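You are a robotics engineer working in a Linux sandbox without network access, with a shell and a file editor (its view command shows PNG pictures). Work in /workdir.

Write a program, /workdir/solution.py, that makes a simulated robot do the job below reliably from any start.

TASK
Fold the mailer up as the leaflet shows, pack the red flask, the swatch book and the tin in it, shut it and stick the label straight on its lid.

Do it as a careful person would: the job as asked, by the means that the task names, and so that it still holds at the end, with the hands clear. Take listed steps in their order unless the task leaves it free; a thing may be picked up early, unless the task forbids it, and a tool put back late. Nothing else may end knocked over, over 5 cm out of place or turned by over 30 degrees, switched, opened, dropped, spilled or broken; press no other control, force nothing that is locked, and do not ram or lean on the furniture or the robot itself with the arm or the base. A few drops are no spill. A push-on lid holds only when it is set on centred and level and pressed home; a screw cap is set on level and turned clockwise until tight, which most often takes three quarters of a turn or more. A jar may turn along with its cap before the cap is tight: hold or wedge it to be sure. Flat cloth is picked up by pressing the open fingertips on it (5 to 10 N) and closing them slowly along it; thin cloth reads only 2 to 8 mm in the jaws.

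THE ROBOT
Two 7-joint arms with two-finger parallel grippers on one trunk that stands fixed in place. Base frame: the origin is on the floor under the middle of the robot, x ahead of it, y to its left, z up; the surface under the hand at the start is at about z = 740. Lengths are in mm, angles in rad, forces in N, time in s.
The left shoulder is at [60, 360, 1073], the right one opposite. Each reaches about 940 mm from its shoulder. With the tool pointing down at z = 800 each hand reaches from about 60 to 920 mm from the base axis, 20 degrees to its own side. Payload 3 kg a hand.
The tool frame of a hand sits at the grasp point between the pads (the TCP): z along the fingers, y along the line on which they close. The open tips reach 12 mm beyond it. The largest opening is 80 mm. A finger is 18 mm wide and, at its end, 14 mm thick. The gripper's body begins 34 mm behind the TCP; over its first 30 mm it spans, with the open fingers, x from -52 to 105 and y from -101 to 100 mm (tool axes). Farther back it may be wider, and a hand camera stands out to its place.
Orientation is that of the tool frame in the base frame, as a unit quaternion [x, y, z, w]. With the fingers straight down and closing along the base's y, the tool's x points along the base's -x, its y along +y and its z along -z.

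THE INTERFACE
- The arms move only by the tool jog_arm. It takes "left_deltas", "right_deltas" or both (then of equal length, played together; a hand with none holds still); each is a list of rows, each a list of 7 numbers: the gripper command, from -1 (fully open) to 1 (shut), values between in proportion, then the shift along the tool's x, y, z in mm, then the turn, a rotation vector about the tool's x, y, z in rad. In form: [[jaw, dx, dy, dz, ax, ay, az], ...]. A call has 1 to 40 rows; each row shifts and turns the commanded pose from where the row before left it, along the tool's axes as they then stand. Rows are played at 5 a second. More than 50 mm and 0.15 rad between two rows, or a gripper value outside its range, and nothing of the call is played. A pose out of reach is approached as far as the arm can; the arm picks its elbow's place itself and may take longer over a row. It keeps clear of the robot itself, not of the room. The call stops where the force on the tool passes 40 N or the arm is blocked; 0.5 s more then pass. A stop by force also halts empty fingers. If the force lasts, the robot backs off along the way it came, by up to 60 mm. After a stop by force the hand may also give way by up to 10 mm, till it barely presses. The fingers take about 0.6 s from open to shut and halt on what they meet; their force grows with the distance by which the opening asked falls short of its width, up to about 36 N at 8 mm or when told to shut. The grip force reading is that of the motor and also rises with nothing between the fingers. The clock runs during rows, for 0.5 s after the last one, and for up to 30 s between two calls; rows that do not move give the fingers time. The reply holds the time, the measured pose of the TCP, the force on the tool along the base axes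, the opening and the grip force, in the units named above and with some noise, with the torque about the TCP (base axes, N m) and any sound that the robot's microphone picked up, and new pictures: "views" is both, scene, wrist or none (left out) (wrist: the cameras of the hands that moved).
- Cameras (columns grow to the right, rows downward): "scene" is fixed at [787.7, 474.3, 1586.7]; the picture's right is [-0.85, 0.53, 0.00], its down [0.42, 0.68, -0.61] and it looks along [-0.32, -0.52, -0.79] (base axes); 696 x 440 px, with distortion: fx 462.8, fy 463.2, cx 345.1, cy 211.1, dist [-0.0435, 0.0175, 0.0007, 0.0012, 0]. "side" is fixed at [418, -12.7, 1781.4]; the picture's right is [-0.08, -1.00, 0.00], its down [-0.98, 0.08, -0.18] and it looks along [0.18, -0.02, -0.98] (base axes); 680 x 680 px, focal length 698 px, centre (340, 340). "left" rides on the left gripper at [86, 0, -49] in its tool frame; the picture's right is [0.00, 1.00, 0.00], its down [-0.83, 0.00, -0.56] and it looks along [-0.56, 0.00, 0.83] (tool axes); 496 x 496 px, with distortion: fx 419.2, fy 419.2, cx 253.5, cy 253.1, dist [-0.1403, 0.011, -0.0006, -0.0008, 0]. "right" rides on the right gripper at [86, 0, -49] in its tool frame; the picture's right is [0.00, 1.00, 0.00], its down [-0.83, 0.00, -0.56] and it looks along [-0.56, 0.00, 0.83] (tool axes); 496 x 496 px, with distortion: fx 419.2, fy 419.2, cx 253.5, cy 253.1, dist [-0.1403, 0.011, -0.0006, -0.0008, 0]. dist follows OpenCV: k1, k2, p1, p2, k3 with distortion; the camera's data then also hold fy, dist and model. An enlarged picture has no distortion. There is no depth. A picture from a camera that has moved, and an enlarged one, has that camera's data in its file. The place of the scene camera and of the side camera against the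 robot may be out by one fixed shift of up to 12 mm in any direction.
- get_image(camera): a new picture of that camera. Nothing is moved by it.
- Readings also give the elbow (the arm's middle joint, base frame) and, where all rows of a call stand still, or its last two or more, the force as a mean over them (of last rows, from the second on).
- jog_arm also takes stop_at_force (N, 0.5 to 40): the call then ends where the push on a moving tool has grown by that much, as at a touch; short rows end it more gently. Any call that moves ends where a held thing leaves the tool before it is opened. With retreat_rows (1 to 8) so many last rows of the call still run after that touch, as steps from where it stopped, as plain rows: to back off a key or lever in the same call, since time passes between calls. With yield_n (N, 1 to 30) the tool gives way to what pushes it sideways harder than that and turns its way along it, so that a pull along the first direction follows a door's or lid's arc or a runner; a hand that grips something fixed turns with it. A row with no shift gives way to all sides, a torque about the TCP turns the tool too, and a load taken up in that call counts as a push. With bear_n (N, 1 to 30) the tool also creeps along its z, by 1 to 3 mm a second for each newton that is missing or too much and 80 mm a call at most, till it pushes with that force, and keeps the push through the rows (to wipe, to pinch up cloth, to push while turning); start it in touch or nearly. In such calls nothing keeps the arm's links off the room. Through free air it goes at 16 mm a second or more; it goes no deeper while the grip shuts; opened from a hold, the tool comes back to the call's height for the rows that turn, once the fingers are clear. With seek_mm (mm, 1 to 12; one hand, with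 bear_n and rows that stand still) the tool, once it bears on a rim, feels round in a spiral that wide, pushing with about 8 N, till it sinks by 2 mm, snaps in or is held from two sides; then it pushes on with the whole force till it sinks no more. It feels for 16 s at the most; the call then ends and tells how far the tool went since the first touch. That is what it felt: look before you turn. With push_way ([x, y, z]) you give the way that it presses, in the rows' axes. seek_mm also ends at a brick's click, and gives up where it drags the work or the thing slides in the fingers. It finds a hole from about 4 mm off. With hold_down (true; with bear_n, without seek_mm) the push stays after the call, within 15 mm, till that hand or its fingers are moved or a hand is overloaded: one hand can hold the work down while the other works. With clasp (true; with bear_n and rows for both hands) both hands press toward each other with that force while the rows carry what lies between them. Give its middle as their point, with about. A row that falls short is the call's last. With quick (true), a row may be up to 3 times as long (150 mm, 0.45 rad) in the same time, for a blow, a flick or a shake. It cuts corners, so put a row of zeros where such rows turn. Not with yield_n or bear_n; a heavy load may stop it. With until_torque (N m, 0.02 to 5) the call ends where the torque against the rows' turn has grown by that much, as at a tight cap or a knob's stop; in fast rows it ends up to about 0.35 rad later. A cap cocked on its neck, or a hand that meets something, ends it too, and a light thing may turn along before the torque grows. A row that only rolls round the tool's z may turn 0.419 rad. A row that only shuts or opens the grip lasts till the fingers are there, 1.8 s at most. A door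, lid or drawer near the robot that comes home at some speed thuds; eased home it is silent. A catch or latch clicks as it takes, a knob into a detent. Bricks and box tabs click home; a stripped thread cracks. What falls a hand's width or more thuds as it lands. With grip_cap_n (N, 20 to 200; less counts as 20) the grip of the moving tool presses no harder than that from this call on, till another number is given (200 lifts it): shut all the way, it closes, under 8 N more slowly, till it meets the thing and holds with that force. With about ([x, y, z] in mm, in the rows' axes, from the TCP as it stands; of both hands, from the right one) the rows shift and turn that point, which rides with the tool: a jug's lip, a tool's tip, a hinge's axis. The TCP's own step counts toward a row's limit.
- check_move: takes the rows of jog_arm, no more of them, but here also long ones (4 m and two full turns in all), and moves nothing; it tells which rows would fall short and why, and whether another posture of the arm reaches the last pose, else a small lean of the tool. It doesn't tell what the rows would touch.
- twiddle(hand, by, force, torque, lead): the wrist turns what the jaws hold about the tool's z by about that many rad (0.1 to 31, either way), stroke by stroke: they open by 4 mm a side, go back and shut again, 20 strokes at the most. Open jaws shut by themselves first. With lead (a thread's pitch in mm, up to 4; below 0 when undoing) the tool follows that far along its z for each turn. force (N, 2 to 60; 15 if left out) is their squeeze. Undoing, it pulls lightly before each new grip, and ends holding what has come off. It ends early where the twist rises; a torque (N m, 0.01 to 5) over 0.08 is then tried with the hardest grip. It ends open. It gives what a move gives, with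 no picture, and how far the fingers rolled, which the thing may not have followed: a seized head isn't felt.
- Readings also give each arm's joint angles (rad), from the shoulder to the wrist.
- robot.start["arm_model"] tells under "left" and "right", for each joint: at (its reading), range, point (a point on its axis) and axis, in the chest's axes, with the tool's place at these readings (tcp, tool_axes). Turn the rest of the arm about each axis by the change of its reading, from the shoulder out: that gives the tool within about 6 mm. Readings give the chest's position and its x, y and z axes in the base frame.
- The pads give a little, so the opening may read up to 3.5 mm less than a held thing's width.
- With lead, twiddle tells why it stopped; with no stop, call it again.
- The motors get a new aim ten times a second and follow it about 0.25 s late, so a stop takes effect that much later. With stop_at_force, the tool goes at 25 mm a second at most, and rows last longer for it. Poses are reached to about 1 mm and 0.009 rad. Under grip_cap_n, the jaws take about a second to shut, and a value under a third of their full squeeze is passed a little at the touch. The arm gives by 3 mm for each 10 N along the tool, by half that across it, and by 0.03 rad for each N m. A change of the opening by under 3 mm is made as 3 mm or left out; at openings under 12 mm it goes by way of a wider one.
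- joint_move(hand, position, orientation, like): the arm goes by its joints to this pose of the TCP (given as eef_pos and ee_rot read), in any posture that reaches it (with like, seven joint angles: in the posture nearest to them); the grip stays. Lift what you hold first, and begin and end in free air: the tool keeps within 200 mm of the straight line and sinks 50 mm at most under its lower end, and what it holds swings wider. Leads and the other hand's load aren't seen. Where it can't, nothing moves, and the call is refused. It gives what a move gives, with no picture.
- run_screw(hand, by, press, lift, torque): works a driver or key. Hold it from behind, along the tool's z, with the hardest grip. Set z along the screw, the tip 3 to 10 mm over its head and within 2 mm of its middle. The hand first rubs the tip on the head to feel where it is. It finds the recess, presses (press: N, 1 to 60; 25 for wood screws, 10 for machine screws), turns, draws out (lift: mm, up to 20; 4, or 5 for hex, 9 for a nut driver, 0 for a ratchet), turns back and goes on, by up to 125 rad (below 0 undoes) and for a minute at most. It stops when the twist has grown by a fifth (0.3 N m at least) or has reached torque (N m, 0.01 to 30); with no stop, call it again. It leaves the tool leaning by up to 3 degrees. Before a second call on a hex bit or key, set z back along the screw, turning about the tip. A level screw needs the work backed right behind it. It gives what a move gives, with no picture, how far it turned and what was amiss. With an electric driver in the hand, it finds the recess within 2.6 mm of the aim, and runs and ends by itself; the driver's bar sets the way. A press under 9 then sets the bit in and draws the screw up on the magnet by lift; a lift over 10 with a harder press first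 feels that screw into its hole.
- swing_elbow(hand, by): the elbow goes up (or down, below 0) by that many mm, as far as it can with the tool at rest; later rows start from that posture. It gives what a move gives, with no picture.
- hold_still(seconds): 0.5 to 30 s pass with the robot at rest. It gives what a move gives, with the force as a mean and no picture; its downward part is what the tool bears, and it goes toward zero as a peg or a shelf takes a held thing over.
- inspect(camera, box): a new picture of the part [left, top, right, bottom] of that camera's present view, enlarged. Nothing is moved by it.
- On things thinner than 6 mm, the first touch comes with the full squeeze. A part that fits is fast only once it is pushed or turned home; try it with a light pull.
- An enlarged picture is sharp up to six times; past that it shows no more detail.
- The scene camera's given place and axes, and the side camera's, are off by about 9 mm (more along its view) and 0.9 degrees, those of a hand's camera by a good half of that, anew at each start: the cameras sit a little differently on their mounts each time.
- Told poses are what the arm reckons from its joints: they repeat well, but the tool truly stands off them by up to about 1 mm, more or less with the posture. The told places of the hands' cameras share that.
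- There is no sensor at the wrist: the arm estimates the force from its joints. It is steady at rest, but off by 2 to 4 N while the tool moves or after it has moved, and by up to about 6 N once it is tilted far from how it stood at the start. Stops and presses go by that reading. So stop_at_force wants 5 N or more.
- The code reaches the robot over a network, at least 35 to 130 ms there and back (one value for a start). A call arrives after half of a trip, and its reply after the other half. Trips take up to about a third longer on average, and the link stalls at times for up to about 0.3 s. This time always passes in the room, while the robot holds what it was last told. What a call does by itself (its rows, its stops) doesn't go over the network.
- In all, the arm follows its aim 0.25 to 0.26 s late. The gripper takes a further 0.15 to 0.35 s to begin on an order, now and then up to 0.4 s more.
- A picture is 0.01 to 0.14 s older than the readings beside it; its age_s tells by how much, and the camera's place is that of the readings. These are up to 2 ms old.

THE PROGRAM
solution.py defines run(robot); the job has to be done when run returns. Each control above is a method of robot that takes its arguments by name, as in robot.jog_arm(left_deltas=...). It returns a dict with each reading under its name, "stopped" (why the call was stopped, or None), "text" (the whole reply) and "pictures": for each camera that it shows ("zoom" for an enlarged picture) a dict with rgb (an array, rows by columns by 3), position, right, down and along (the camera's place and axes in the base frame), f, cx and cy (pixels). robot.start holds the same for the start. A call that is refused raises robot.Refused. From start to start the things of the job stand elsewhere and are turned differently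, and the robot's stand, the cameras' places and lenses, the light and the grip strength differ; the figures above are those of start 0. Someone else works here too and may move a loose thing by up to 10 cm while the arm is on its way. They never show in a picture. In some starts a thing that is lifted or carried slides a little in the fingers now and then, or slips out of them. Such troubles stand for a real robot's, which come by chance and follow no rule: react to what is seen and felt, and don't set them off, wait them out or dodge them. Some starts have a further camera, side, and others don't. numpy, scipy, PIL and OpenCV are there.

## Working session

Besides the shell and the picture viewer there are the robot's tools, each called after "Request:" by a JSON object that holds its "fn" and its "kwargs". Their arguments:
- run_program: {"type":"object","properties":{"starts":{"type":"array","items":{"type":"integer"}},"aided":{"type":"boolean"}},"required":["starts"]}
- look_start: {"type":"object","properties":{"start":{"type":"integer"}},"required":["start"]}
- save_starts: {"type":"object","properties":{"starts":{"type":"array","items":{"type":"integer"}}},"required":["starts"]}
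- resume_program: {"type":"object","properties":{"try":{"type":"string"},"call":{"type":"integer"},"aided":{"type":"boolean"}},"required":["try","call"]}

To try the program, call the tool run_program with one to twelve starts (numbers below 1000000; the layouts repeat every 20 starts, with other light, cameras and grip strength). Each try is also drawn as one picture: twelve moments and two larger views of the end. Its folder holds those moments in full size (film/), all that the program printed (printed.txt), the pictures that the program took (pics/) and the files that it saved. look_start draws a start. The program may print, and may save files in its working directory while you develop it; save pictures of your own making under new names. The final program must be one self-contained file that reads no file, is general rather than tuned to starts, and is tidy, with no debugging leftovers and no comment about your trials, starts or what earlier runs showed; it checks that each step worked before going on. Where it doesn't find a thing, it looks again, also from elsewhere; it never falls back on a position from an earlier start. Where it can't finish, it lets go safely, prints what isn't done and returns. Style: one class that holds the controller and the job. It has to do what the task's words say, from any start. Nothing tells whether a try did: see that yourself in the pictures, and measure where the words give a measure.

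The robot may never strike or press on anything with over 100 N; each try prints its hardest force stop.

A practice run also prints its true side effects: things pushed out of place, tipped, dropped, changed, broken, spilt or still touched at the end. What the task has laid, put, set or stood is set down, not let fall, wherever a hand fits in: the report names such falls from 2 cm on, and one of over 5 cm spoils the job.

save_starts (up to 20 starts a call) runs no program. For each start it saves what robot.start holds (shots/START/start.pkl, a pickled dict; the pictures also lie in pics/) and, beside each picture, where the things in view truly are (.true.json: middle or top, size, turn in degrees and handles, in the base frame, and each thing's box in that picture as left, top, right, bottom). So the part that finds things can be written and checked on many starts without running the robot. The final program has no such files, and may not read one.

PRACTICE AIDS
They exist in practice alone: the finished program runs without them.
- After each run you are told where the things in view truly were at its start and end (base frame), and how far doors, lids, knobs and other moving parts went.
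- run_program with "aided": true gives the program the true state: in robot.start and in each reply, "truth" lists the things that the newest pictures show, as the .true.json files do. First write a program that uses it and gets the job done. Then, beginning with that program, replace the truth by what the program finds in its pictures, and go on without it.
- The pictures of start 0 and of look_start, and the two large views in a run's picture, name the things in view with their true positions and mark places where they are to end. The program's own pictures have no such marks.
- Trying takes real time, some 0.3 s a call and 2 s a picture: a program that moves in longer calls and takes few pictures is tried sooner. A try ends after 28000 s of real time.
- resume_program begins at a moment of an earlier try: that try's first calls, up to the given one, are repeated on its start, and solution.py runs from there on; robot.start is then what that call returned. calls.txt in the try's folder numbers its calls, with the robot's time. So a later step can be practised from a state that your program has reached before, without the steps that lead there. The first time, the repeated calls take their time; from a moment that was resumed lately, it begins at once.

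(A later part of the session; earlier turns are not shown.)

```bash
cd /workdir; cat src/40_zones.py src/45_poses.py src/50_motion.py
```

```text
# The map of the table.
CELL, MAP_HALF, MAP_FRAME = 5, (500, 750), on_table(550, 0, 0)
MAP = np.dstack(np.meshgrid(np.arange(50, 1051, CELL), np.arange(-750, 751, CELL), TABLE, indexing="ij"))

WORK_PLACE = vec(550, 20, -90)         # where both arms reach all of the box best

# Zones that the mailer or the hands take up: X from and to, Y from and to, and the lowest height.
BLANK = [(-143, 143, -112, 112, 0), (-211, 211, -58, 58, 0), (-128, 128, 112, 215, 0), (-78, 78, 215, 270, 0)]
FRONT_ZONE = BLANK + [(-45, 45, -232, -112, 0)]
BACK_ZONE = [(-22, 22, 270, 425, 0), (-110, 110, 130, 400, 30), (-105, 105, -175, -20, 30)]
CARRY_ZONE = [(-80, 80, -160, 45, 55), (-170, 170, -75, -40, 55)]
EAR_ZONE = [(140, 245, 30, 95, 0), (80, 300, -175, 90, 30)]
SIDE_ZONE = EAR_ZONE + [(200, 255, -20, 20, 0), (95, 345, -125, 50, 30), (95, 300, 50, 125, 30)]
CLOSING_ZONE = [(-460, -95, -110, 110, 40), (-460, 460, -45, 195, 85), (95, 180, -110, 0, 60),
                (-260, -150, 110, 205, 60), (150, 260, 65, 205, 60)]


def footprint(name):
    """The rectangle that a thing stands on, and its height; the label's is that of its feeder."""
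    if name == "label":
        return -62, 62, -38, 106, 80
    return -ITEMS[name][0], ITEMS[name][0], -ITEMS[name][1], ITEMS[name][1], 20


def gaps_to(name, place, x, y):
    """How far points are from the footprint of a thing at a place."""
    (x0, x1, y0, y1, _), x, y, yaw = footprint(name), x - place[0], y - place[1], place[2]
    u, v = cos(yaw) * x + sin(yaw) * y, cos(yaw) * y - sin(yaw) * x
    return np.hypot(u, v) - x1 if name == "tin" else np.hypot(u - u.clip(x0, x1), v - v.clip(y0, y1))


def discs(zone, side=1):
    """Discs (x, y, height, radius) that cover a zone, mirrored to that side."""
    def middles(low, high):
        count = int((high - low) / 25) + 1
        return low + (np.arange(count) + 0.5) * (high - low) / count

    return np.array([(side * x, y, z, 13) for x0, x1, y0, y1, z in zone
                     for x in middles(x0, x1) for y in middles(y0, y1)])


def shifted(spots, places):
    """The discs as they lie for each of many places (x, y, yaw)."""
    x, y, yaw = np.reshape(places, (-1, 3)).T[..., None]
    u, v, height, radius = spots.T
    return np.stack(np.broadcast_arrays(x + cos(yaw) * u - sin(yaw) * v, y + sin(yaw) * u + cos(yaw) * v,
                                        height, radius), axis=-1).astype(np.float32)


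def grid(*axes):
    return np.stack(np.meshgrid(*axes), axis=-1).reshape(-1, len(axes)).astype(float)


def unlike(costs, places, count):
    """So many pairs of a cost and a place: the cheapest first, and none like an earlier one."""
    best = []
    for _ in range(count):
        best.append((costs.min(), places[costs.argmin()]))
        costs = np.where(np.abs((places - best[-1][1]) * (1, 1, 3)).max(axis=1) < 35, np.inf, costs)
    return best


def hand_discs(tool, opening):
    """Discs that cover the fingers, body and camera of a hand."""
    parts = [(0, sign * (opening / 2 + 8), z, 10) for sign in (-1, 1) for z in (2, -16)]
    parts += [(0, y, -58, 24) for y in np.linspace(-80, 80, 7)] + [(90, 0, -66, 20), (-40, 0, -64, 18)]
    parts += [(0, 0, z, 52) for z in (-130, -190, -250)]
    points, radii = apply(tool, np.array(parts)[:, :3]), np.array(parts)[:, 3]
    return np.column_stack([points[:, :2], points[:, 2] - TABLE - radii, radii])


# ---------------------------------------------------------------------- poses in the mailer's frame

LID_CHAIN = ((56.5, 1.5), (55, 109.5, 48))             # back wall, lid and tuck, seen along X
SIDE_CHAIN = ((93.2, 1.5), (55, 7, 53))                # outer wall, its top and lining, seen along Y
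OPEN_LID = pose((0, 57.3, 56.5), turn("x", -13))       # the lid at rest on the finished walls
LABEL_X = 22                                           # where the leaflet has the label's middle


def on_chain(chain, angles, distance):
    """The point that far along a chain of panels, and the normal of the outer face there."""
    point, slope = vec(*chain[0]), 0
    for length, angle in zip(chain[1], angles):
        slope += angle
        point = point + min(length, distance) * vec(cos(slope), sin(slope))
        distance -= length
        if distance <= 1e-6:
            break
    return point, vec(sin(slope), -cos(slope))


def toward(side):
    """The yaw of the mailer's X on that side."""
    return 90 - 90 * side


def touching(point, rotation, part):
    """The pose that brings a part of the tool to a point."""
    return pose(np.asarray(point, float) - rotation @ np.asarray(part, float), rotation)


def floor_press(x, y, z, yaw, lean):
    return pose((x, y, z), upright(yaw, -lean))


def front_finger(x, rotation, y, z):
    """The open hand with the lowest outer corner of its rear finger at x, y and z."""
    tip = touching((x, y, z), rotation, (0, 54 * np.sign(rotation[1, 1]), TIP))
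    return raised(tip, 9 * abs(rotation[2, 0]))


def tuck_edge(side, back, lid, tuck, squeeze):
    """The shut fingers' side against the free edge of the tuck."""
    (y, z), normal = on_chain(LID_CHAIN, (back, lid, tuck), 212.5)
    return pose((0, y + 1.5 * normal[0] + 14 - squeeze, z - 1.5 + TIP), upright(toward(side)))


def behind_lid(y, z, lean=28):
    """The shut fingers' tip at y and z, leaning away from the box."""
    return touching((0, y, z), upright(90, -lean), (-7, 0, TIP))


def lid_swing(angle, radius=None):
    """The shut fingers under the tuck, at an angle round the foot of the back wall."""
    radius = radius or np.interp(angle, (6, 25, 60, 90, 105), (210, 209, 206, 200, 198))
    return behind_lid(56.5 + radius * cos(angle) - 18 * sin(20), 1.5 + radius * sin(angle) - 18 * cos(20), 20)


def back_push(angle):
    point, normal = on_chain(LID_CHAIN, (angle,), 45)
    return behind_lid(*(point + 1.5 * normal), np.interp(angle, (90, 160), (28, 24)))


def back_hold(y, z):
    return floor_press(0, y, z, -90, 24)


def wall_grip(side, y, z, x=55):
    """Astride the front wall, leaning out to that side."""
    return pose((side * x, y, z), turn("x", 2.5) @ upright(toward(side), -18))


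def tipped(side, angle):
    """How the box moves as it is tipped onto that side."""
    hinge = vec(side * 93, 0, 1.5)
    return raised(touching(hinge, turn("y", side * angle), hinge), min(2.5, angle / 2))


def inner_finger(side, point, opening, forward=0, outward=0):
    """The camera to the front, and the tip of the finger that is nearer the middle at a point."""
    rotation = turn("y", side * outward) @ upright(-90, -forward)
    return touching(vec(side, 1, 1) * point, rotation, (0, side * (opening / 2 + 7), TIP)), opening


def ear_push(side, end, wall, angle, gap=0, radius=None):
    """A fingertip on the outside of the ear at the front (end -1) or back (end 1) wall."""
    radius = radius or np.interp(angle, (0, 25, 45, 70), (52, 48, 42, 37) if end > 0 else (42, 42, 41, 37))
    forward, outward = (30, np.interp(angle, (10, 70), (12, 0))) if end > 0 else (0, 0)
    off = 1.5 + gap + 9 * abs(cos(angle)) + 12 * sin(angle) + forward / 3 * max(0, cos(angle))
    point = (vec(90.5, end * (56.5 + 42 * cos(wall)), 29) + radius * vec(cos(angle), -end * sin(angle), 0)
             + off * vec(sin(angle), end * cos(angle), 0))
    return inner_finger(side, point, 80, forward, outward)


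def flap_edge(side, wall, squeeze, outward):
    """The shut fingers' side against the free edge of a straight side flap."""
    point, normal = on_chain(SIDE_CHAIN, (wall, 0, 0), 115)
    x, z = (point + 1.5 * normal + (10 - squeeze) * vec(cos(outward), -sin(outward))
            - 18 * vec(sin(outward), cos(outward)))
    return inner_finger(side, (x, 0, z), 0, 0, outward)


def flap_face(side, wall, top, lining, along, opening):
    """The inner fingertip on the outer face of the lining."""
    point, normal = on_chain(SIDE_CHAIN, (wall, top, lining), 62 + along)
    x, z = point + 1.5 * normal + 7 * vec(cos(22), -sin(22))
    return inner_finger(side, (x, 0, z), opening, 0, 22)


def flap_pinch(side, x, z, opening, outward):
    """The jaws over the rolled side, with the outer pad's tip at x and z."""
    x, z = vec(x, z) - (opening + 7) * vec(cos(outward), -sin(outward))
    return inner_finger(side, (x, 0, z), opening, 0, outward)


def astride(side, z):
    return pose((side * 89.2, 0, z), upright(-90))


def level(side, point, tilt, part=(-9, 0, TIP)):
    """The hand coming from that side, tilted from the vertical, with its camera up."""
    return touching(point, upright(toward(-side), tilt), part)


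def tuck_grip(side, bend=0, above=0, x=5):
    return OPEN_LID @ pose((0, 0, 109.5), turn("x", bend)) @ pose((side * x, 0, 25 + above), upright(toward(side), -8))


def wing_push(side, angle, opening=40, gap=0, radius=36, tilt=75, height=68):
    """The front fingertip on the outside of a wing of the open lid."""
    x, y = (vec(82.5, 0) + radius * vec(cos(angle), -sin(angle))
            + (1.5 + gap + 7 * abs(cos(angle))) * vec(sin(angle), cos(angle)))
    return OPEN_LID @ level(side, (side * x, y + 7 + opening / 2, height), tilt, (9, 0, TIP)), opening


def tuck_push(angle, gap=0):
    """The front fingertip on the outside of the tuck."""
    point, normal = on_chain(LID_CHAIN, (90, -13, angle), 201.5)
    y, z = point + (1.5 + gap + 7 * abs(normal[0])) * normal
    return pose((-5, y + 37, z + TIP), upright(0)), 60


def lid_push(lid, along, opening, gap=0):
    """The rear fingertip on the outside of the lid."""
    point, normal = on_chain(LID_CHAIN, (90, lid), 55 + along)
    y, z = point + 1.5 * normal
    return pose((0, y + gap - opening / 2, z + TIP), upright(0)), opening


def lid_straddle(lid, tuck, opening):
    """The rear fingertip on the lid and the front one on the tuck."""
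    crease, normal = on_chain(LID_CHAIN, (90, lid, tuck), 164.501)
    tips = [lid_push(lid, along, opening) for along in np.arange(20, 105, 0.25)]
    return min(tips, key=lambda t: abs((t[0][1:3, 3] - (opening / 2, TIP) - crease) @ normal - 1.5))


def in_box(x, z, y=-12):
    return pose((x, y, z), upright(-90))


def label_grip(slant, y, z, pitch, opening):
    """Coming at a slant, above 0 from the right, with the label's free end at y and z on the lower pad.

    The frame is the label's, at its free end; the pads slope by pitch.
    """
    side = np.sign(slant)
    rotation = turn("x", -pitch) @ turn("z", slant) @ np.array([[-side, 0, 0], [0, 0, 1], [0, side, 0]])
    normal, down = vec(0, sin(pitch), cos(pitch)), vec(0, cos(pitch), -sin(pitch))
    point = vec(0, y, z) + normal * opening / 2 + down * (15 - TIP * cos(slant) - 9 * sin(abs(slant)))
    return pose(point, rotation), opening


def label_hands(slant):
    """The hand that grips the label at a slant, and the one that presses it on."""
    return HANDS[::-1] if slant > 0 else HANDS


def label_lay(slant, y, z, pitch, opening=0):
    """The same grip over the lid of the shut box."""
    return posed(pose((LABEL_X, -42, 56.3)), label_grip(slant, y, z, pitch, opening))[0]


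def label_press(slant, x, y, z):
    """The other hand's fingertips, x to their own side of the label's middle."""
    side = -np.sign(slant)
    return level(side, (LABEL_X + side * x, y, z), 60)


def box_rest(x, z):
    """The left hand's fingers lying on the left side of the box."""
    return level(-1, (-x, 0, z), 82)


# The main poses that a hand goes through in a piece of work; its posture is chosen by them.

def back_paths(side):
    return ([back_hold(-25, 100), back_hold(-36, 17)],
            [raised(tuck_edge(side, 0, 0, 0, -12), 60), tuck_edge(side, 0, 0, 0, 0), lid_swing(6, 222),
             *map(lid_swing, (35, 70, 88, 102, 70, 40)), behind_lid(240, 30), behind_lid(136, 10),
             back_push(100), back_push(155)])


def ear_start(side, end, wall):
    return ear_push(side, end, wall, 0, gap=6, radius=66 if end > 0 else 42)[0]


def ear_path(side, end):
    return [raised(ear_start(side, end, 80), 50)] + [ear_push(side, end, 80, angle) for angle in (0, 40, 90, 140)]


def tipping_path(side):
    return [tipped(side, angle) @ wall_grip(-side, -57.7, 36) for angle in (0, 30, 62, 30, 0)]


def side_path(side):
    return [inner_finger(side, (235, 0, 130), 0), flap_edge(side, 22, -14, 15), flap_edge(side, 70, 3, 22),
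            flap_pinch(side, 102, 46, 56, 22), flap_pinch(side, 97, 27, 28, -8), astride(side, 25)]


def wing_path(side):
    return [wing_push(side, 0, gap=15, radius=110, tilt=45, height=110), wing_push(side, 0, gap=15, radius=70),
            wing_push(side, 80), wing_push(side, 161, 14.4)]


def tuck_path(side):
    return [tuck_grip(side, above=55), *[tuck_grip(side, 72), tuck_push(122)] * (side > 0), tuck_grip(side)]


def shutting_paths():
    return ([box_rest(130, 90), box_rest(91, 58)],
            [raised(lid_push(-13, 99, 80, 12)[0], 70), lid_push(0, 99, 80), lid_push(48, 95, 56), lid_push(90, 62, 56)])


def peeling_path(slant):
    grips = [label_grip(slant, y, z, 40, 30) for y, z in ((-30, 90), (-25, -3), (4, 13))]
    return [(touching((0, 38, 0), grips[0][0][:3, :3], (-55, -65 * np.sign(slant), 145)), 30), *grips]


def label_paths(slant):
    return ([label_lay(slant, *key) for key in ((21, 110, 40), (21, 52, 40), (-80, 120, 40), (12.5, 22, 60))],
            [label_press(slant, 102, 20, 130), label_press(slant, 8, 20, 58)])


class MailerJob:
    """The controller of both arms and the job itself."""

    tries = 4                                            # how often a step is tried

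    def __init__(self, robot):
        self.robot = robot
        self.state = dict(robot.start)
        self.aim = {h: self.measured(h) for h in HANDS}
        self.jaws = {h: self.state[h + "_opening"] for h in HANDS}
        self.arms = {h: self.build_arm(h) for h in HANDS}
        self.mount = {h: np.zeros(6) for h in HANDS}     # how each camera sits off its told place
        self.place = np.zeros(3)                         # x, y and yaw of the mailer
        self.angles = dict.fromkeys(CREASES, 0.0)
        self.tint = {}                                   # the table's colour in each camera
        self.things = {}                                 # x, y and yaw of what lies on the table
        self.slant, self.has_label = 50, False           # the grip on the label, and whether it is held
        self.last_hand, self.holder = "left", None       # the hand that moved last, and that holds the mailer
        self.clicked, self.troubled = False, False
        self.edge, self.room = None, None                # the table's front edge and its free room

    # ------------------------------------------------------------------ a model of the arms

    def measured(self, hand):
        return pose(self.state[hand + "_eef_pos"],
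                    Rotation.from_quat(self.state[hand + "_ee_rot"]).as_matrix())

    def posture(self, hand):
        """The arm's joint angles, as a list of one posture."""
        return np.array([self.state[hand + "_joint angles"]], float)
< truncated lines 346-359 >
...5 * axes[3], 60),
                (4, wrist - 384 * forward, wrist - 230 * forward, 56),
                (4, wrist - 220 * forward + 30 * inward, wrist + 80 * inward, 50),
                (5, wrist, flange + 107 * up, 50), (5, flange + 112 * up, flange + 20 * up, 46)]
        rods += [(6, apply(tool, a), apply(tool, b), radius) for a, b, radius in HAND_RODS]
        balls = np.array([(link, *middle, radius) for link, a, b, radius in rods for middle in
                          np.linspace(a, b, int(np.linalg.norm(b - a) / 25) + 2)])
        return {"rest": np.array(model["at"]), "ranges": ranges, "points": points, "axes": axes, "twists": twists,
                "tool": tool, "links": balls[:, 0].astype(int), "middles": balls[:, 1:4], "radii": balls[:, 4]}

    def links(self, hand, postures):
        """For each posture: how far each link is moved from where the arm's model has it."""
        angles, twists = (postures - self.arms[hand]["rest"]).T[..., None, None], self.arms[hand]["twists"]
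        steps = np.eye(4) + np.sin(angles) * twists + (1 - np.cos(angles)) * (twists @ twists)
        return np.stack(list(itertools.accumulate(steps, np.matmul)), axis=1)

    def balls(self, hand, postures):
        """For each posture: the middles of the balls that fill the arm."""
        frames = self.links(hand, postures)[:, self.arms[hand]["links"], :3]
        return np.einsum("knij,nj->kni", frames[..., :3], self.arms[hand]["middles"]) + frames[..., 3]

    def follow(self, hand, goal, postures):
        """The postures after the least move that takes the tool to a nearby pose, and which get there."""
        arm = self.arms[hand]
        for _ in range(12):
            frames = self.links(hand, postures)
            tools = frames[:, -1] @ arm["tool"]
            errors = np.hstack([(goal[:3, 3] - tools[:, :3, 3]) / 300,
                                rotvec(goal[:3, :3] @ tools[:, :3, :3].swapaxes(1, 2))])
            there = np.abs(errors).max(axis=1) < 0.01
            if there.all():
                break
            axes, points = (np.einsum("knij,nj->kni", frames[..., :3, :3], arm[k]) for k in ("axes", "points"))
            slopes = np.dstack([np.cross(axes, tools[:, None, :3, 3] - frames[..., :3, 3] - points) / 300, axes])
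            steps = slopes @ np.linalg.solve(slopes.swapaxes(1, 2) @ slopes + 1e-4 * np.eye(6), errors[..., None])
            postures = postures + steps[..., 0] * 0.2 / np.abs(steps).max(axis=1).clip(0.2)
        return postures, there

    def leeway(self, hand, postures):
        """For each posture: how far the joints are from their ends and the links from what is below; 1 is ample."""
        arm, links = self.arms[hand], self.arms[hand]["links"] % 6 > 0
        spare = np.minimum(postures - arm["ranges"][:, 0], arm["ranges"][:, 1] - postures).min(axis=1)
        x, y, z = np.moveaxis(self.balls(hand, postures)[:, links] - (0, 0, TABLE), 2, 0)
        if "label" in self.things:
            z = np.minimum(z, np.hypot(z - footprint("label")[-1], gaps_to("label", self.things["label"], x, y)))
        return np.minimum((spare - 0.03) / 0.32, ((z - arm["radii"][links]).min(axis=1) - 8) / 30)

    def arm_gap(self, hand, postures, others):
        """For each posture and each of the other arm: how far they are apart; hands may come nearer."""
        mine, theirs = self.balls(hand, postures), self.balls(OTHER[hand], others)
        radii = self.arms[hand]["radii"] - 18 * (self.arms[hand]["links"] > 4)
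        gaps = cdist(mine.reshape(-1, 3), theirs.reshape(-1, 3)).reshape(*mine.shape[:2], *theirs.shape[:2])
        return (gaps - radii[:, None, None] - radii).min(axis=(1, 3))

    def postures_for(self, hand, tool):
        """Postures that reach a pose, with the elbow in many places."""
        postures, low = np.array(ramp(ELBOWS, (7, 7, 7))), self.arms[hand]["ranges"][6, 0]
        for goal in self.route(hand, self.parked(hand), tool)[1::2] + [tool]:
            postures, _ = self.follow(hand, goal, postures)
        postures[:, 6] = low + (postures[:, 6] - low) % (2 * np.pi)
        return postures

    def rehearse(self, hand, path, others):
        """Postures over the start of a path and at its end, and their strain beside each of the other arm's."""
        def strain(share):
            return np.where(share > 0, 200 * (1 - share).clip(0) ** 2, np.inf)

        path = [only_pose(step) for step in path]
        top = over(path[0])
        starts = postures = self.postures_for(hand, top)
        leeway, gap = np.ones(len(starts)), np.full((len(starts), len(others)), np.inf)
        for goal in [top, between(top, path[0], 0.35), between(top, path[0], 0.7), *path]:
            postures, there = self.follow(hand, goal, postures)
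            leeway = np.minimum(leeway, there * self.leeway(hand, postures))
            starts, postures, gap, leeway = (values[leeway > 0] for values in (starts, postures, gap, leeway))
            if not len(starts):
                break
            gap = np.minimum(gap, self.arm_gap(hand, postures, others))
        return starts, postures, strain(leeway)[:, None] + strain((gap - 10) / 50)

    def plan(self, hand, path, then=(), frame=np.eye(4)):
        """The least strain of a path, and the postures to begin it in, the best first.

        then lists paths that the other hand takes while this one stays at the end of its own.
        """
        starts, ends, strains = self.rehearse(hand, posed(frame, path), self.posture(OTHER[hand]))
        strains = strains[:, 0] + 2 * np.abs(starts - self.posture(hand)).max(axis=1) + 3 * np.abs(starts[:, 2])
        for later in then:
            if np.isfinite(strains).any():
                strains += self.rehearse(OTHER[hand], posed(frame, later), ends)[2].min(axis=0, initial=np.inf)
        return strains.min(initial=np.inf), starts[np.argsort(strains)[:np.isfinite(strains).sum()]]

    def choose(self, options, failure):
        """The best choice among options (cost, works, choice), a work being what plan takes.

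        After trouble, the next best get a chance.
        """
        best, choice = np.inf, None
        for cost, works, option in sorted(options, key=lambda option: option[0]):
            cost += self.troubled * np.random.uniform(0, 40)
            for done, work in enumerate(works):
                cost += self.plan(*work)[0] if cost + 6 * (len(works) - done) < best else np.inf
            if cost < best:
                best, choice = cost, option
        if choice is None:
            raise RuntimeError(failure)
        return choice

    # ------------------------------------------------------------------ moving

    def call(self, control, **arguments):
        reply = getattr(self.robot, control)(**arguments)
        self.state.update(reply)
        self.clicked |= any("heard" in line and "click" in line for line in reply.get("text", "").splitlines())
        return reply

    def cut(self, hand, path, mm, rad):
        """Cuts a path into steps (pose, opening) that are mm and rad apart at the most."""
        steps = [(self.aim[hand], self.jaws[hand])]
        for goal in path:
            start, before = steps[-1]
            goal, opening = goal if isinstance(goal, tuple) else (goal, before)
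            count = int(max(np.divide(apart(start, goal), (mm, rad))) - 1e-6) + 1
            steps += [(between(start, goal, part), before + part * (opening - before))
                      for part in np.arange(1, count + 1) / count]
        return steps[1:]

    def rows(self, hand, steps):
        rows, start = [], self.aim[hand]
        for goal, opening in steps:
            step, start = np.linalg.inv(start) @ goal, goal
            rows.append([float(v) for v in (np.clip(1 - opening / 40, -1, 1), *step[:3, 3], *rotvec(step[:3, :3]))])
        return rows

    def move(self, hand, path=None, opening=None, frame=np.eye(4), mm=40, rad=0.14, wait=0, loaded=False):
        """Moves a hand to a step or along a path of them; the jaws go to opening as it sets off.

        It goes on past a few poses that are out of reach and, unless the hand is loaded, where card
        slides out of the fingers.  Any other stop raises RuntimeError.
        """
        path = [self.aim[hand]] if path is None else posed(frame, path)
        self.jaws[hand], self.last_hand = self.jaws[hand] if opening is None else opening, hand
        steps, other, hitches = self.cut(hand, path, mm, rad), OTHER[hand], 0
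        steps += steps[-1:] * wait
        while steps:
            reply = self.call("jog_arm", **{hand + "_deltas": self.rows(hand, steps[:40])})
            stopped, row = reply["stopped"], re.search(r"(?:stopped in|the arm can:) row (\d+)", reply["text"])
            done = min(int(row[1]) if row else 40, len(steps))
            (self.aim[hand], self.jaws[hand]), steps = steps[done - 1], steps[done - bool(stopped):]
            if not (stopped or row):
                continue
            self.aim[hand], hitches = self.measured(hand), hitches + 1
            if stopped:
                held, self.aim[other] = self.aim[other], self.measured(other)
                if loaded or "left the tool" not in stopped:
                    raise RuntimeError(stopped)
                if self.distance(other, held) > 2:
                    self.move(other, held, mm=2)
            if hitches > 4:
                raise RuntimeError("a path is out of reach")
            steps = self.cut(hand, steps, mm + 0.01, rad + 0.001)
        if self.distance(hand, path[-1]) > 20:
            self.aim[hand] = self.measured(hand)
            raise RuntimeError("a pose is out of reach")

    def distance(self, hand, step):
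        return apart(self.measured(hand), only_pose(step))[0]

    def work(self, hand, path, opening=None, **options):
        """Like move, with the poses in the mailer's frame."""
        self.move(hand, path, opening, on_table(*self.place), **options)

    def grip(self, hand, opening):
        """Opens or shuts the jaws; returns how far apart they end."""
        self.move(hand, opening=opening, wait=4)
        return self.state[hand + "_opening"]

    def dwell(self, seconds):
        """Keeps a crease bent, so that it springs back less."""
        self.call("hold_still", seconds=seconds)

    def route(self, hand, start, goal):
        """A way from pose to pose that turns the wrist the way its last joint allows."""
        def tilt_and_yaw(frame):
            fingers = frame[:3, 2]
            axis = np.cross((0, 0, -1), fingers)
            tilt = axis / (np.linalg.norm(axis) + 1e-9) * np.arccos(np.clip(-fingers[2], -1, 1))
            stop = heading(frame[:3, 3] - self.arms[hand]["points"][0]) + 45 * SIDE[hand]
            return np.r_[frame[:3, 3], tilt, stop + (heading(spin(-tilt) @ frame[:3, 0]) - stop) % 360]

        a, b = tilt_and_yaw(start), tilt_and_yaw(goal)
        count = int(np.linalg.norm((b - a) / vec(120, 120, 120, 0.4, 0.4, 0.4, 24))) + 1
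        return [pose(k[:3], spin(k[3:6]) @ upright(k[6])) for k in np.linspace(a, b, count + 1)[1:]]

    def rise(self, hand):
        """Raises a hand to the travel height; where the arm is too cramped for that, with the hand set upright."""
        tool = self.aim[hand]
        for goal, slack in ((tool, 1), (pose(tool[:3, 3], upright(heading(tool[:3, 0]))), 40)):
            if self.aim[hand][2, 3] < TRAVEL_HEIGHT - slack:
                with contextlib.suppress(RuntimeError):
                    self.move(hand, over(goal), mm=48)
        if self.aim[hand][2, 3] < TRAVEL_HEIGHT - 40:
            raise RuntimeError("the hand can't be raised")

    def travel(self, hand, path, opening=None, then=(), frame=np.eye(4)):
        """Goes up, across in the posture that suits a path best, and down to that path's first step."""
        postures, first = self.plan(hand, path, then, frame)[1], posed(frame, path)[0]
        postures = postures if len(postures) else self.plan(hand, [first])[1]
        first, opening = first if isinstance(first, tuple) else (first, opening)
        top = over(first)
        self.rise(hand)
        for like in postures[:6:2]:
            with contextlib.suppress(self.robot.Refused):
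                reply = self.call("joint_move", hand=hand, position=top[:3, 3].tolist(), like=like.tolist(),
                                  orientation=Rotation.from_matrix(top[:3, :3]).as_quat().tolist())
                self.aim[hand], self.last_hand = top, hand
                if reply["stopped"]:
                    self.aim = {h: self.measured(h) for h in HANDS}
                    raise RuntimeError(reply["stopped"])
                break
        else:
            self.move(hand, self.route(hand, self.aim[hand], top), mm=48)
        if first[2, 3] < TRAVEL_HEIGHT or opening not in (None, self.jaws[hand]):
            self.move(hand, first, opening, mm=48)

    def go(self, hand, path, opening=None, then=()):
        """Like travel, with the poses in the mailer's frame."""
        self.travel(hand, path, opening, then, on_table(*self.place))

    def feel(self, hand, start, way, distances):
        """How far a hand goes from a pose along a way, both in the mailer's frame, until it is held back.

        It stops at each of the distances; where nothing holds it back, the answer is infinite.
        """
        direction, lags = turn("z", self.place[2]) @ way, []
        for distance in distances:
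            self.work(hand, pose(distance * vec(*way)) @ start, mm=3, wait=1)
            lags.append((self.aim[hand] - self.measured(hand))[:3, 3] @ direction)
            if lags[-1] - lags[0] > 1.9:
                return distance - (lags[-1] - lags[0])
        return np.inf

    def park(self, *hands):
        for hand in sorted(hands, key=lambda hand: hand != self.last_hand):
            if self.distance(hand, self.parked(hand)) > 20:
                self.travel(hand, self.parked(hand))

    @staticmethod
    def parked(hand):
        return pose((480, -500 * SIDE[hand], TABLE + 290), upright(180))

    def withdraw(self):
        """Lets go and brings both hands clear, the one that moved last first."""
        hands, self.holder = (self.last_hand, OTHER[self.last_hand]), None
        for hand in hands:
            if self.measured(hand)[2, 3] < TRAVEL_HEIGHT - 60:
                with contextlib.suppress(RuntimeError):
                    if self.state[hand + "_opening"] > 1.5:
                        self.grip(hand, min(80, self.state[hand + "_opening"] + 14))
                with contextlib.suppress(RuntimeError):
                    self.move(hand, self.aim[hand] @ pose((0, 0, -30)), mm=5)
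        for hand in hands * 3:
            try:
                self.park(hand)
            except RuntimeError:
                away = (self.measured(hand) - self.measured(OTHER[hand]))[:3, 3] * (1, 1, 0)
                with contextlib.suppress(RuntimeError):
                    self.move(hand, pose(40 * away / (np.linalg.norm(away) + 1)) @ self.aim[hand], mm=10)
```

```bash
cd /workdir; cat src/70_plan.py src/75_items.py; sed -n 30,50p src/50_motion.py
```

```text
    # ------------------------------------------------------------------ planning

    def card_discs(self, every=5):
        """Discs along the edges of the mailer as it is folded now, in its own frame."""
        points = placed(EDGES[EDGES[:, 3] == 0][::every], (0, 0, 0), self.angles) - (0, 0, TABLE)
        return np.column_stack([points, np.full(len(points), 4)])

    def overlaps(self, spots):
        """For each set of discs: how deep they reach into each thing and into all that is fixed."""
        x, y, height, radius = np.moveaxis(spots, -1, 0)
        rows, columns = (np.clip(np.rint((v - MAP[0, 0, k]) / CELL), 0, MAP.shape[k] - 1).astype(int)
                         for k, v in enumerate((x, y)))
        depths = {"fixed": np.where(height < 280, radius - self.room[rows, columns], -99).max(axis=-1)}
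        for name, place in self.things.items():
            depths[name] = np.where(height < footprint(name)[-1], radius - gaps_to(name, place, x, y), -99).max(axis=-1)
        return depths

    def crowding(self, spots, item_cost=120, but=None):
        """What it costs to take up each set of discs: little for items, which can be put aside."""
        return sum(item_cost * (depth > -4) if name in ITEMS else 3 * (depth + 12).clip(0) ** 2
                   for name, depth in self.overlaps(spots).items() if name != but)

    def overhang(self, places, points, margin):
        """What it costs that these points of the mailer come near the table's front edge."""
        x = shifted(np.array([(*point, 0, 0) for point in points]), places)[..., 0].min(axis=1)
        return 3 * (self.edge + margin - x).clip(0) ** 2

    def best_places(self, zone, ideal, spread):
        """Pairs of a cost and a place, turned by up to spread, for work in a zone."""
        yaws = ideal[2] + spread * np.linspace(-1, 1, 7)
        places = np.vstack([grid(np.arange(380, 681, 12), np.arange(-160, 261, 12), yaws), self.place])
        places[-1, 2] = ideal[2] + np.clip(wrap(self.place[2] - ideal[2]), -spread, spread)
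        way = np.linalg.norm((places - self.place)[:, :2], axis=1) + 2 * np.abs(wrap(places[:, 2] - self.place[2]))
        costs = (self.crowding(shifted(np.vstack([zone, self.card_discs(8)]), places))
                 + self.overhang(places, grid((-93, 93), (-57, 57)), 25)
                 + 0.002 * (((places - ideal) * (1, 0.7, 5)) ** 2).sum(axis=1) + 0.2 * way + 20 * (way > 4))
        return unlike(costs, places, 40)

    def places_for_back(self, hand):
        return self.best_places(discs(BACK_ZONE), vec(470, -50 * SIDE[hand], -90 - 42 * SIDE[hand]), 33)

    def plan_back(self):
        """The lifting hand and the place of the mailer for raising the back wall."""
        options = []
        for hand in HANDS:
            hold, lift = back_paths(SIDE[hand])
            options += [(cost, [(OTHER[hand], hold, [lift], on_table(*place))], (hand, place))
                        for cost, place in self.places_for_back(hand)]
        return self.choose(options, "there is no place for raising the back wall")

    def place_for(self, zone, *ways):
        """Where the mailer has to lie, with its lid away from the robot, for work in a zone.

        Each way to do that work is a cost and a list of works.
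        """
        return self.choose([(cost + extra, [(*work, on_table(*place)) for work in works], place)
                            for cost, place in self.best_places(zone, WORK_PLACE, 21) for extra, works in ways],
                           "there is no place for the work")

    def way_to(self, goal):
        """Places along which the mailer gets to the goal, by way of one bend at the most."""
        goal = np.r_[goal[:2], self.place[2] + wrap(goal[2] - self.place[2])]
        spots = np.vstack([self.card_discs(8), discs(CARRY_ZONE)[::2]])
        bends = np.array([self.place + part * (goal - self.place) for part in (0.5, 0.15, 0.85)])
        bends = (bends[:, None] + grid((0, -60, 60), (0, -60, 60, 120), (0, -30, 30))).reshape(-1, 3)
        ways = np.array([ramp([self.place, bend, goal], (10, 10)) for bend in bends])
        costs = self.crowding(shifted(spots, ways), 0) + self.overhang(ways, [(0, 0)], 50)
        lengths = np.linalg.norm(np.diff(ways, axis=1) * (1, 1, 3), axis=2).sum(axis=1)
        swept = self.crowding(shifted(spots, ways).reshape(len(ways), -1, 4))
        return ways[(costs.reshape(len(ways), -1).mean(axis=1) + swept + 0.3 * lengths).argmin()]

    def make_room(self, spots):
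        """Puts aside the items that lie under these discs."""
        spots = spots.reshape(-1, 4)
        for _ in range(5):
            blocking = [name for name, depth in self.overlaps(spots).items() if name in ITEMS and depth > -3]
            if not blocking:
                return
            self.attempt(self.put_aside, max(blocking, key=lambda name: self.things[name][1]), spots)
        raise RuntimeError("there is no room on the table")

    # ------------------------------------------------------------------ handling the items

    def grasps(self, name, lean):
        """Costs and poses of the ways to take an item with the tool at that lean."""
        (x, y, yaw), options = self.things[name], []
        grasp = pose((12 * (name != "tin"), 0, GRASP_HEIGHT[name]), upright(0, lean))
        for angle in range(0, 360, 30 if name == "tin" else 180):
            tool = on_table(x, y, yaw + 90 + angle) @ grasp
            spots = hand_discs(tool, 2 * ITEMS[name][0] + 14)
            cost = sum((0.5 if other in ITEMS else 3) * max(depth + 6, 0) ** 2
                       for other, depth in self.overlaps(spots).items() if other != name)
            cost += 15 * (name == "red flask" and angle > 0) + 0.05 * abs(wrap(heading(tool[:3, 0]) - 160))
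            clash = self.card_clash(spots)
            options.append((cost + 3 * clash ** 2 if clash < 6 else np.inf, tool))
        return options

    def is_hemmed_in(self, name):
        """Whether the mailer stands in the way of most grasps of an item."""
        return np.mean([np.isinf(cost) for cost, _ in self.grasps(name, 0)]) > 0.6

    def back_off(self, name):
        """Carries the mailer straight away from an item."""
        places, card = self.place + grid(range(-180, 181, 20), range(-180, 181, 20), (0,)), self.card_discs(4)
        ways = np.linspace(self.place, places, 9, axis=1)[:, 1:]
        gaps = np.linalg.norm(shifted(card[card[:, 2] > 20], places)[..., :2] - self.things[name][:2], axis=2)
        costs = (self.crowding(shifted(card, ways[:, 1:]).reshape(len(ways), -1, 4), 3000)
                 + self.overhang(places, grid((-93, 93), (-57, 57)), 15) + (130 - gaps.min(axis=1)).clip(0) ** 2
                 + np.linalg.norm(places - self.place, axis=1) + np.linalg.norm((places - WORK_PLACE)[:, :2], axis=1))
        self.take_along(ways[costs.argmin()], list(itertools.product(HANDS, (-1, 1))))
        self.let_go({})

    def card_clash(self, spots):
        """How deep these discs reach into the panels of the mailer that stand up."""
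        card = shifted(self.card_discs(1), self.place)[0]
        gaps = np.linalg.norm(spots[:, None, :2] - card[:, :2], axis=2) - spots[:, 3:] - 4
        return max(0, -np.where(card[:, 2] > spots[:, 2:3].clip(6), gaps, 0).min())

    def pick_up(self, name, ways):
        """Takes an item just off the table in the best of the ways (cost, hand, lean, poses to carry it through).

        Returns that hand and those poses, and where the item lies in the tool's frame.
        """
        width = 2 * ITEMS[name][0]
        self.park(*HANDS)
        for _ in range(4):
            options, grasps = [], {lean: self.grasps(name, lean) for _, _, lean, _ in ways}
            for cost, hand, lean, onward in ways:
                for clash, tool in grasps[lean]:
                    path = [raised(tool, 85), tool, *self.low_route(hand, raised(tool, 26), onward[0]), *onward]
                    options.append((cost + clash + 3 * len(path), [(hand, path)], (hand, lean, onward, path)))
            hand, lean, onward, path = self.choose(options, f"the {name} is out of reach")
            self.park(OTHER[hand])
            self.travel(hand, path, width + 14)
            likeness, place = self.spot(name, self.snap(hand), self.things[name], (30, 30))
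            if likeness < LIKE - 0.12:
                self.locate([name])
                self.park(*HANDS)
                continue
            moved, self.things[name] = np.linalg.norm((place - self.things[name])[:2]), place
            if moved < 8:
                break
        else:
            raise RuntimeError(f"the {name} isn't seen well")
        tool = min((tool for _, tool in self.grasps(name, lean)), key=lambda tool: apart(tool, path[1])[1])
        self.move(hand, raised(tool, 28), width + 14, mm=20)
        self.move(hand, tool, mm=8, wait=1)
        if abs(self.grip(hand, 0) - width) > 5:
            raise RuntimeError(f"the {name} isn't in the fingers")
        self.carry(hand, name, [raised(tool, 26)], 8)
        return hand, onward, np.linalg.inv(tool) @ on_table(*place)

    def carry(self, hand, name, path, mm):
        """Moves an item along a path and checks that it is still held."""
        self.move(hand, path, mm=mm, wait=1, loaded=True)
        if abs(self.state[hand + "_opening"] - 2 * ITEMS[name][0]) > 5:
            raise RuntimeError(f"the {name} slipped")

    def low_route(self, hand, start, goal):
        """A level way for a hand, with its lean kept, from a pose to above or below another."""
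        lean = pose(rotation=upright(heading(start[:3, 0])).T @ start[:3, :3])
        route = self.route(hand, start @ lean.T, goal @ lean.T)
        return [raised(tool, start[2, 3] - tool[2, 3]) @ lean for tool in route]

    def clear_route(self, hand, goal):
        """The low route to a goal, or one over the mailer where that is in the way of the hand or its item."""
        route = self.low_route(hand, self.aim[hand], goal)
        for tool, _ in self.cut(hand, route, 25, 0.2)[2:]:
            if self.card_clash(np.vstack([hand_discs(tool, 50), (*tool[:2, 3], 24, 35)])) > 10:
                return [over(self.aim[hand]), *map(over, route), route[-1]]
        return route

    def from_shoulder(self, places):
        return np.linalg.norm(places[..., :2] - self.arms["left"]["points"][0, :2], axis=-1)

    def put_aside(self, name, spots):
        """Moves an item to a free place, away from these discs and from where the mailer will be."""
        if self.is_hemmed_in(name):
            self.back_off(name)
        places = grid(np.arange(max(self.edge + 45, 300), 800, 15), np.arange(60, 560, 15), (180, 150, 120, 90))
        own = np.vstack([hand_discs(pose((0, 0, TABLE + 19), upright(0)), 70), discs([(-58, 34, -26, 26, 0)])])
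        costs = self.crowding(shifted(own, places), 3000, name)
        for zone, weight in ((spots, 3), (self.future_discs(), 0.15)):
            gaps = cKDTree(zone[zone[:, 2] < 20, :2]).query(shifted(own[own[:, 2] < 20], places)[..., :2])[0]
            costs += weight * (42 - gaps.min(axis=1)).clip(0) ** 2
        costs += 0.3 * np.linalg.norm((places - self.things[name])[:, :2], axis=1) + 0.2 * (180 - places[:, 2])
        costs += 8 * (np.abs(self.from_shoulder(places) - 540) - 160).clip(0)
        ways = []
        for (cost, (x, y, yaw)), hand, lean in itertools.product(unlike(costs, places, 5), HANDS, (0, 15, -15)):
            goal = pose((x, y, TABLE + GRASP_HEIGHT[name]), upright(yaw, lean))
            ways.append((cost + 2 * abs(lean) + 30 * (hand == "right"), hand, lean, [goal, over(goal)]))
        hand, (goal, _), held = self.pick_up(name, ways)
        self.carry(hand, name, self.clear_route(hand, goal), 25)
        self.carry(hand, name, [raised(goal, 6)], 8)
        self.move(hand, goal, mm=2, wait=1)
        self.grip(hand, 2 * ITEMS[name][0] + 14)
        self.move(hand, raised(goal, 85), mm=20)
        lies = goal @ held
        self.things[name] = vec(*lies[:2, 3], heading(lies[:3, 0]))

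    def future_discs(self):
        """Where the mailer and the hands are likely to need the table later on."""
        flaps = discs([(-211, 211, -62, 66, 0)])
        zones = [shifted(discs(BLANK), self.place)]
        if self.angles["back"] < 45:
            _, place = min((self.places_for_back(hand)[0] for hand in HANDS), key=lambda option: option[0])
            zones.append(shifted(discs(BLANK + BACK_ZONE), place))
        for zone in (discs(SIDE_ZONE, side) for side in (-1, 1)):
            zones.append(shifted(np.vstack([zone, flaps]), self.best_places(zone, WORK_PLACE, 21)[0][1]))
        return np.hstack(zones)[0]

    def lies_in_box(self, name):
        """Looks into the box for an item."""
        frame = on_table(*self.place)
        for side in (0, 25):
            self.travel("left", frame @ viewpoint((0, 0, 20), -90 - side, 8 + side / 3, 330))
            view = self.snap("left")
            likeness, place = max((self.spot(name, view, self.place, (75, 75), lift) for lift in (CARD, CARD + 18)),
                                  key=lambda match: match[0])
            x, y, _ = apply(np.linalg.inv(frame), (*place[:2], 0))
            if likeness > LIKE - 0.1 and abs(x) < 72 and abs(y) < 35:
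                return True
        return False

    def spread(self):
        """With the fingers that have laid the swatch book, pushes it and the flask apart for the tin."""
        (x, z), start = PLACE_IN_BOX["swatch book"], self.jaws["left"]
        self.work("left", [(in_box(x - (w - start) / 2, z), w) for w in np.linspace(start, 64, 8)], wait=3)
        self.work("left", in_box(x - 13, 50), mm=10)
        self.work("left", in_box(-1, 50, -8), 0, wait=3)
        self.work("left", in_box(-1, z, -8), mm=6)
        self.work("left", [(in_box(w / 8 - 1, z, -8), w) for w in np.linspace(0, 32, 8)], wait=3)

    def pack(self, name):
        """Lays an item in its place in the box; where that is taken, on top of what is there."""
        self.look(*HANDS)
        if name not in self.things:
            if self.lies_in_box(name):
                return
            self.locate([name])
        if self.from_shoulder(self.things[name]) < CRAMPED or self.is_hemmed_in(name):
            self.put_aside(name, shifted(discs([(-260, 120, -120, 150, 0)]), place := self.place)[0])
            self.set_at(place, discs(CLOSING_ZONE), {})
        frame, (x, z), top = on_table(*self.place), PLACE_IN_BOX[name], GRASP_HEIGHT[name] + 25
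        start = apply(np.linalg.inv(frame), (*self.things[name][:2], 0))
        onward = posed(frame, [in_box(min(start[0], -230), 45, start[1]), in_box(-230, 45, -50),
                               in_box(-200, 100, -50), in_box(x, 100, -50), in_box(x, 100), in_box(x, 82)])
        self.pick_up(name, [(0, "left", 0, onward)])
        del self.things[name]
        self.carry("left", name, self.clear_route("left", onward[0]) + onward[1:2], 25)
        self.carry("left", name, onward[2:], 25)
        self.carry("left", name, [frame @ in_box(x, top)], 6)
        taken = np.isfinite(self.feel("left", in_box(x, top), (0, 0, -1), np.linspace(0, top - z, 7)))
        self.grip("left", 2 * ITEMS[name][0] + 6)
        if name == "swatch book" and not taken:
            self.spread()
        self.move("left", raised(self.aim["left"], 24), mm=10)
        self.work("left", [in_box(x, 100), in_box(x, 110, -50)])
        if not self.lies_in_box(name):
            raise RuntimeError(f"the {name} isn't in the box")
    def posture(self, hand):
        """The arm's joint angles, as a list of one posture."""
        return np.array([self.state[hand + "_joint angles"]], float)

    def build_arm(self, hand):
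        """The joints of an arm, and balls that fill its links."""
        model, chest = self.robot.start["arm_model"][hand], vec(*self.state["chest position"])
        points, axes = np.array(model["point"]) + chest, np.array(model["axis"], float)
        axes /= np.linalg.norm(axes, axis=1)[:, None]
        twists, ranges = np.zeros((7, 1, 4, 4)), np.array(model["range"], float)
        twists[:, 0, :3, :3], twists[:, 0, :3, 3] = np.cross(np.eye(3), axes[:, None]), np.cross(points, axes)
        ranges[3, 0] = STRETCHED
        tool = pose(np.array(model["tcp"]) + chest, spin(rotvec(np.array(model["tool_axes"]).T)))
        inward, forward, up = SIDE[hand] * axes[5], SIDE[hand] * axes[4], -tool[:3, 2]
        wrist, flange = points[4], points[6]
        rods = [(0, points[0], points[0] - (0, 0, 330), 75), (2, points[0], points[2], 62),
                (3, points[3] - 45 * axes[3], points[3] + 45 * axes[3], 60),
                (4, wrist - 384 * forward, wrist - 230 * forward, 56),
                (4, wrist - 220 * forward + 30 * inward, wrist + 80 * inward, 50),
                (5, wrist, flange + 107 * up, 50), (5, flange + 112 * up, flange + 20 * up, 46)]
        rods += [(6, apply(tool, a), apply(tool, b), radius) for a, b, radius in HAND_RODS]
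```

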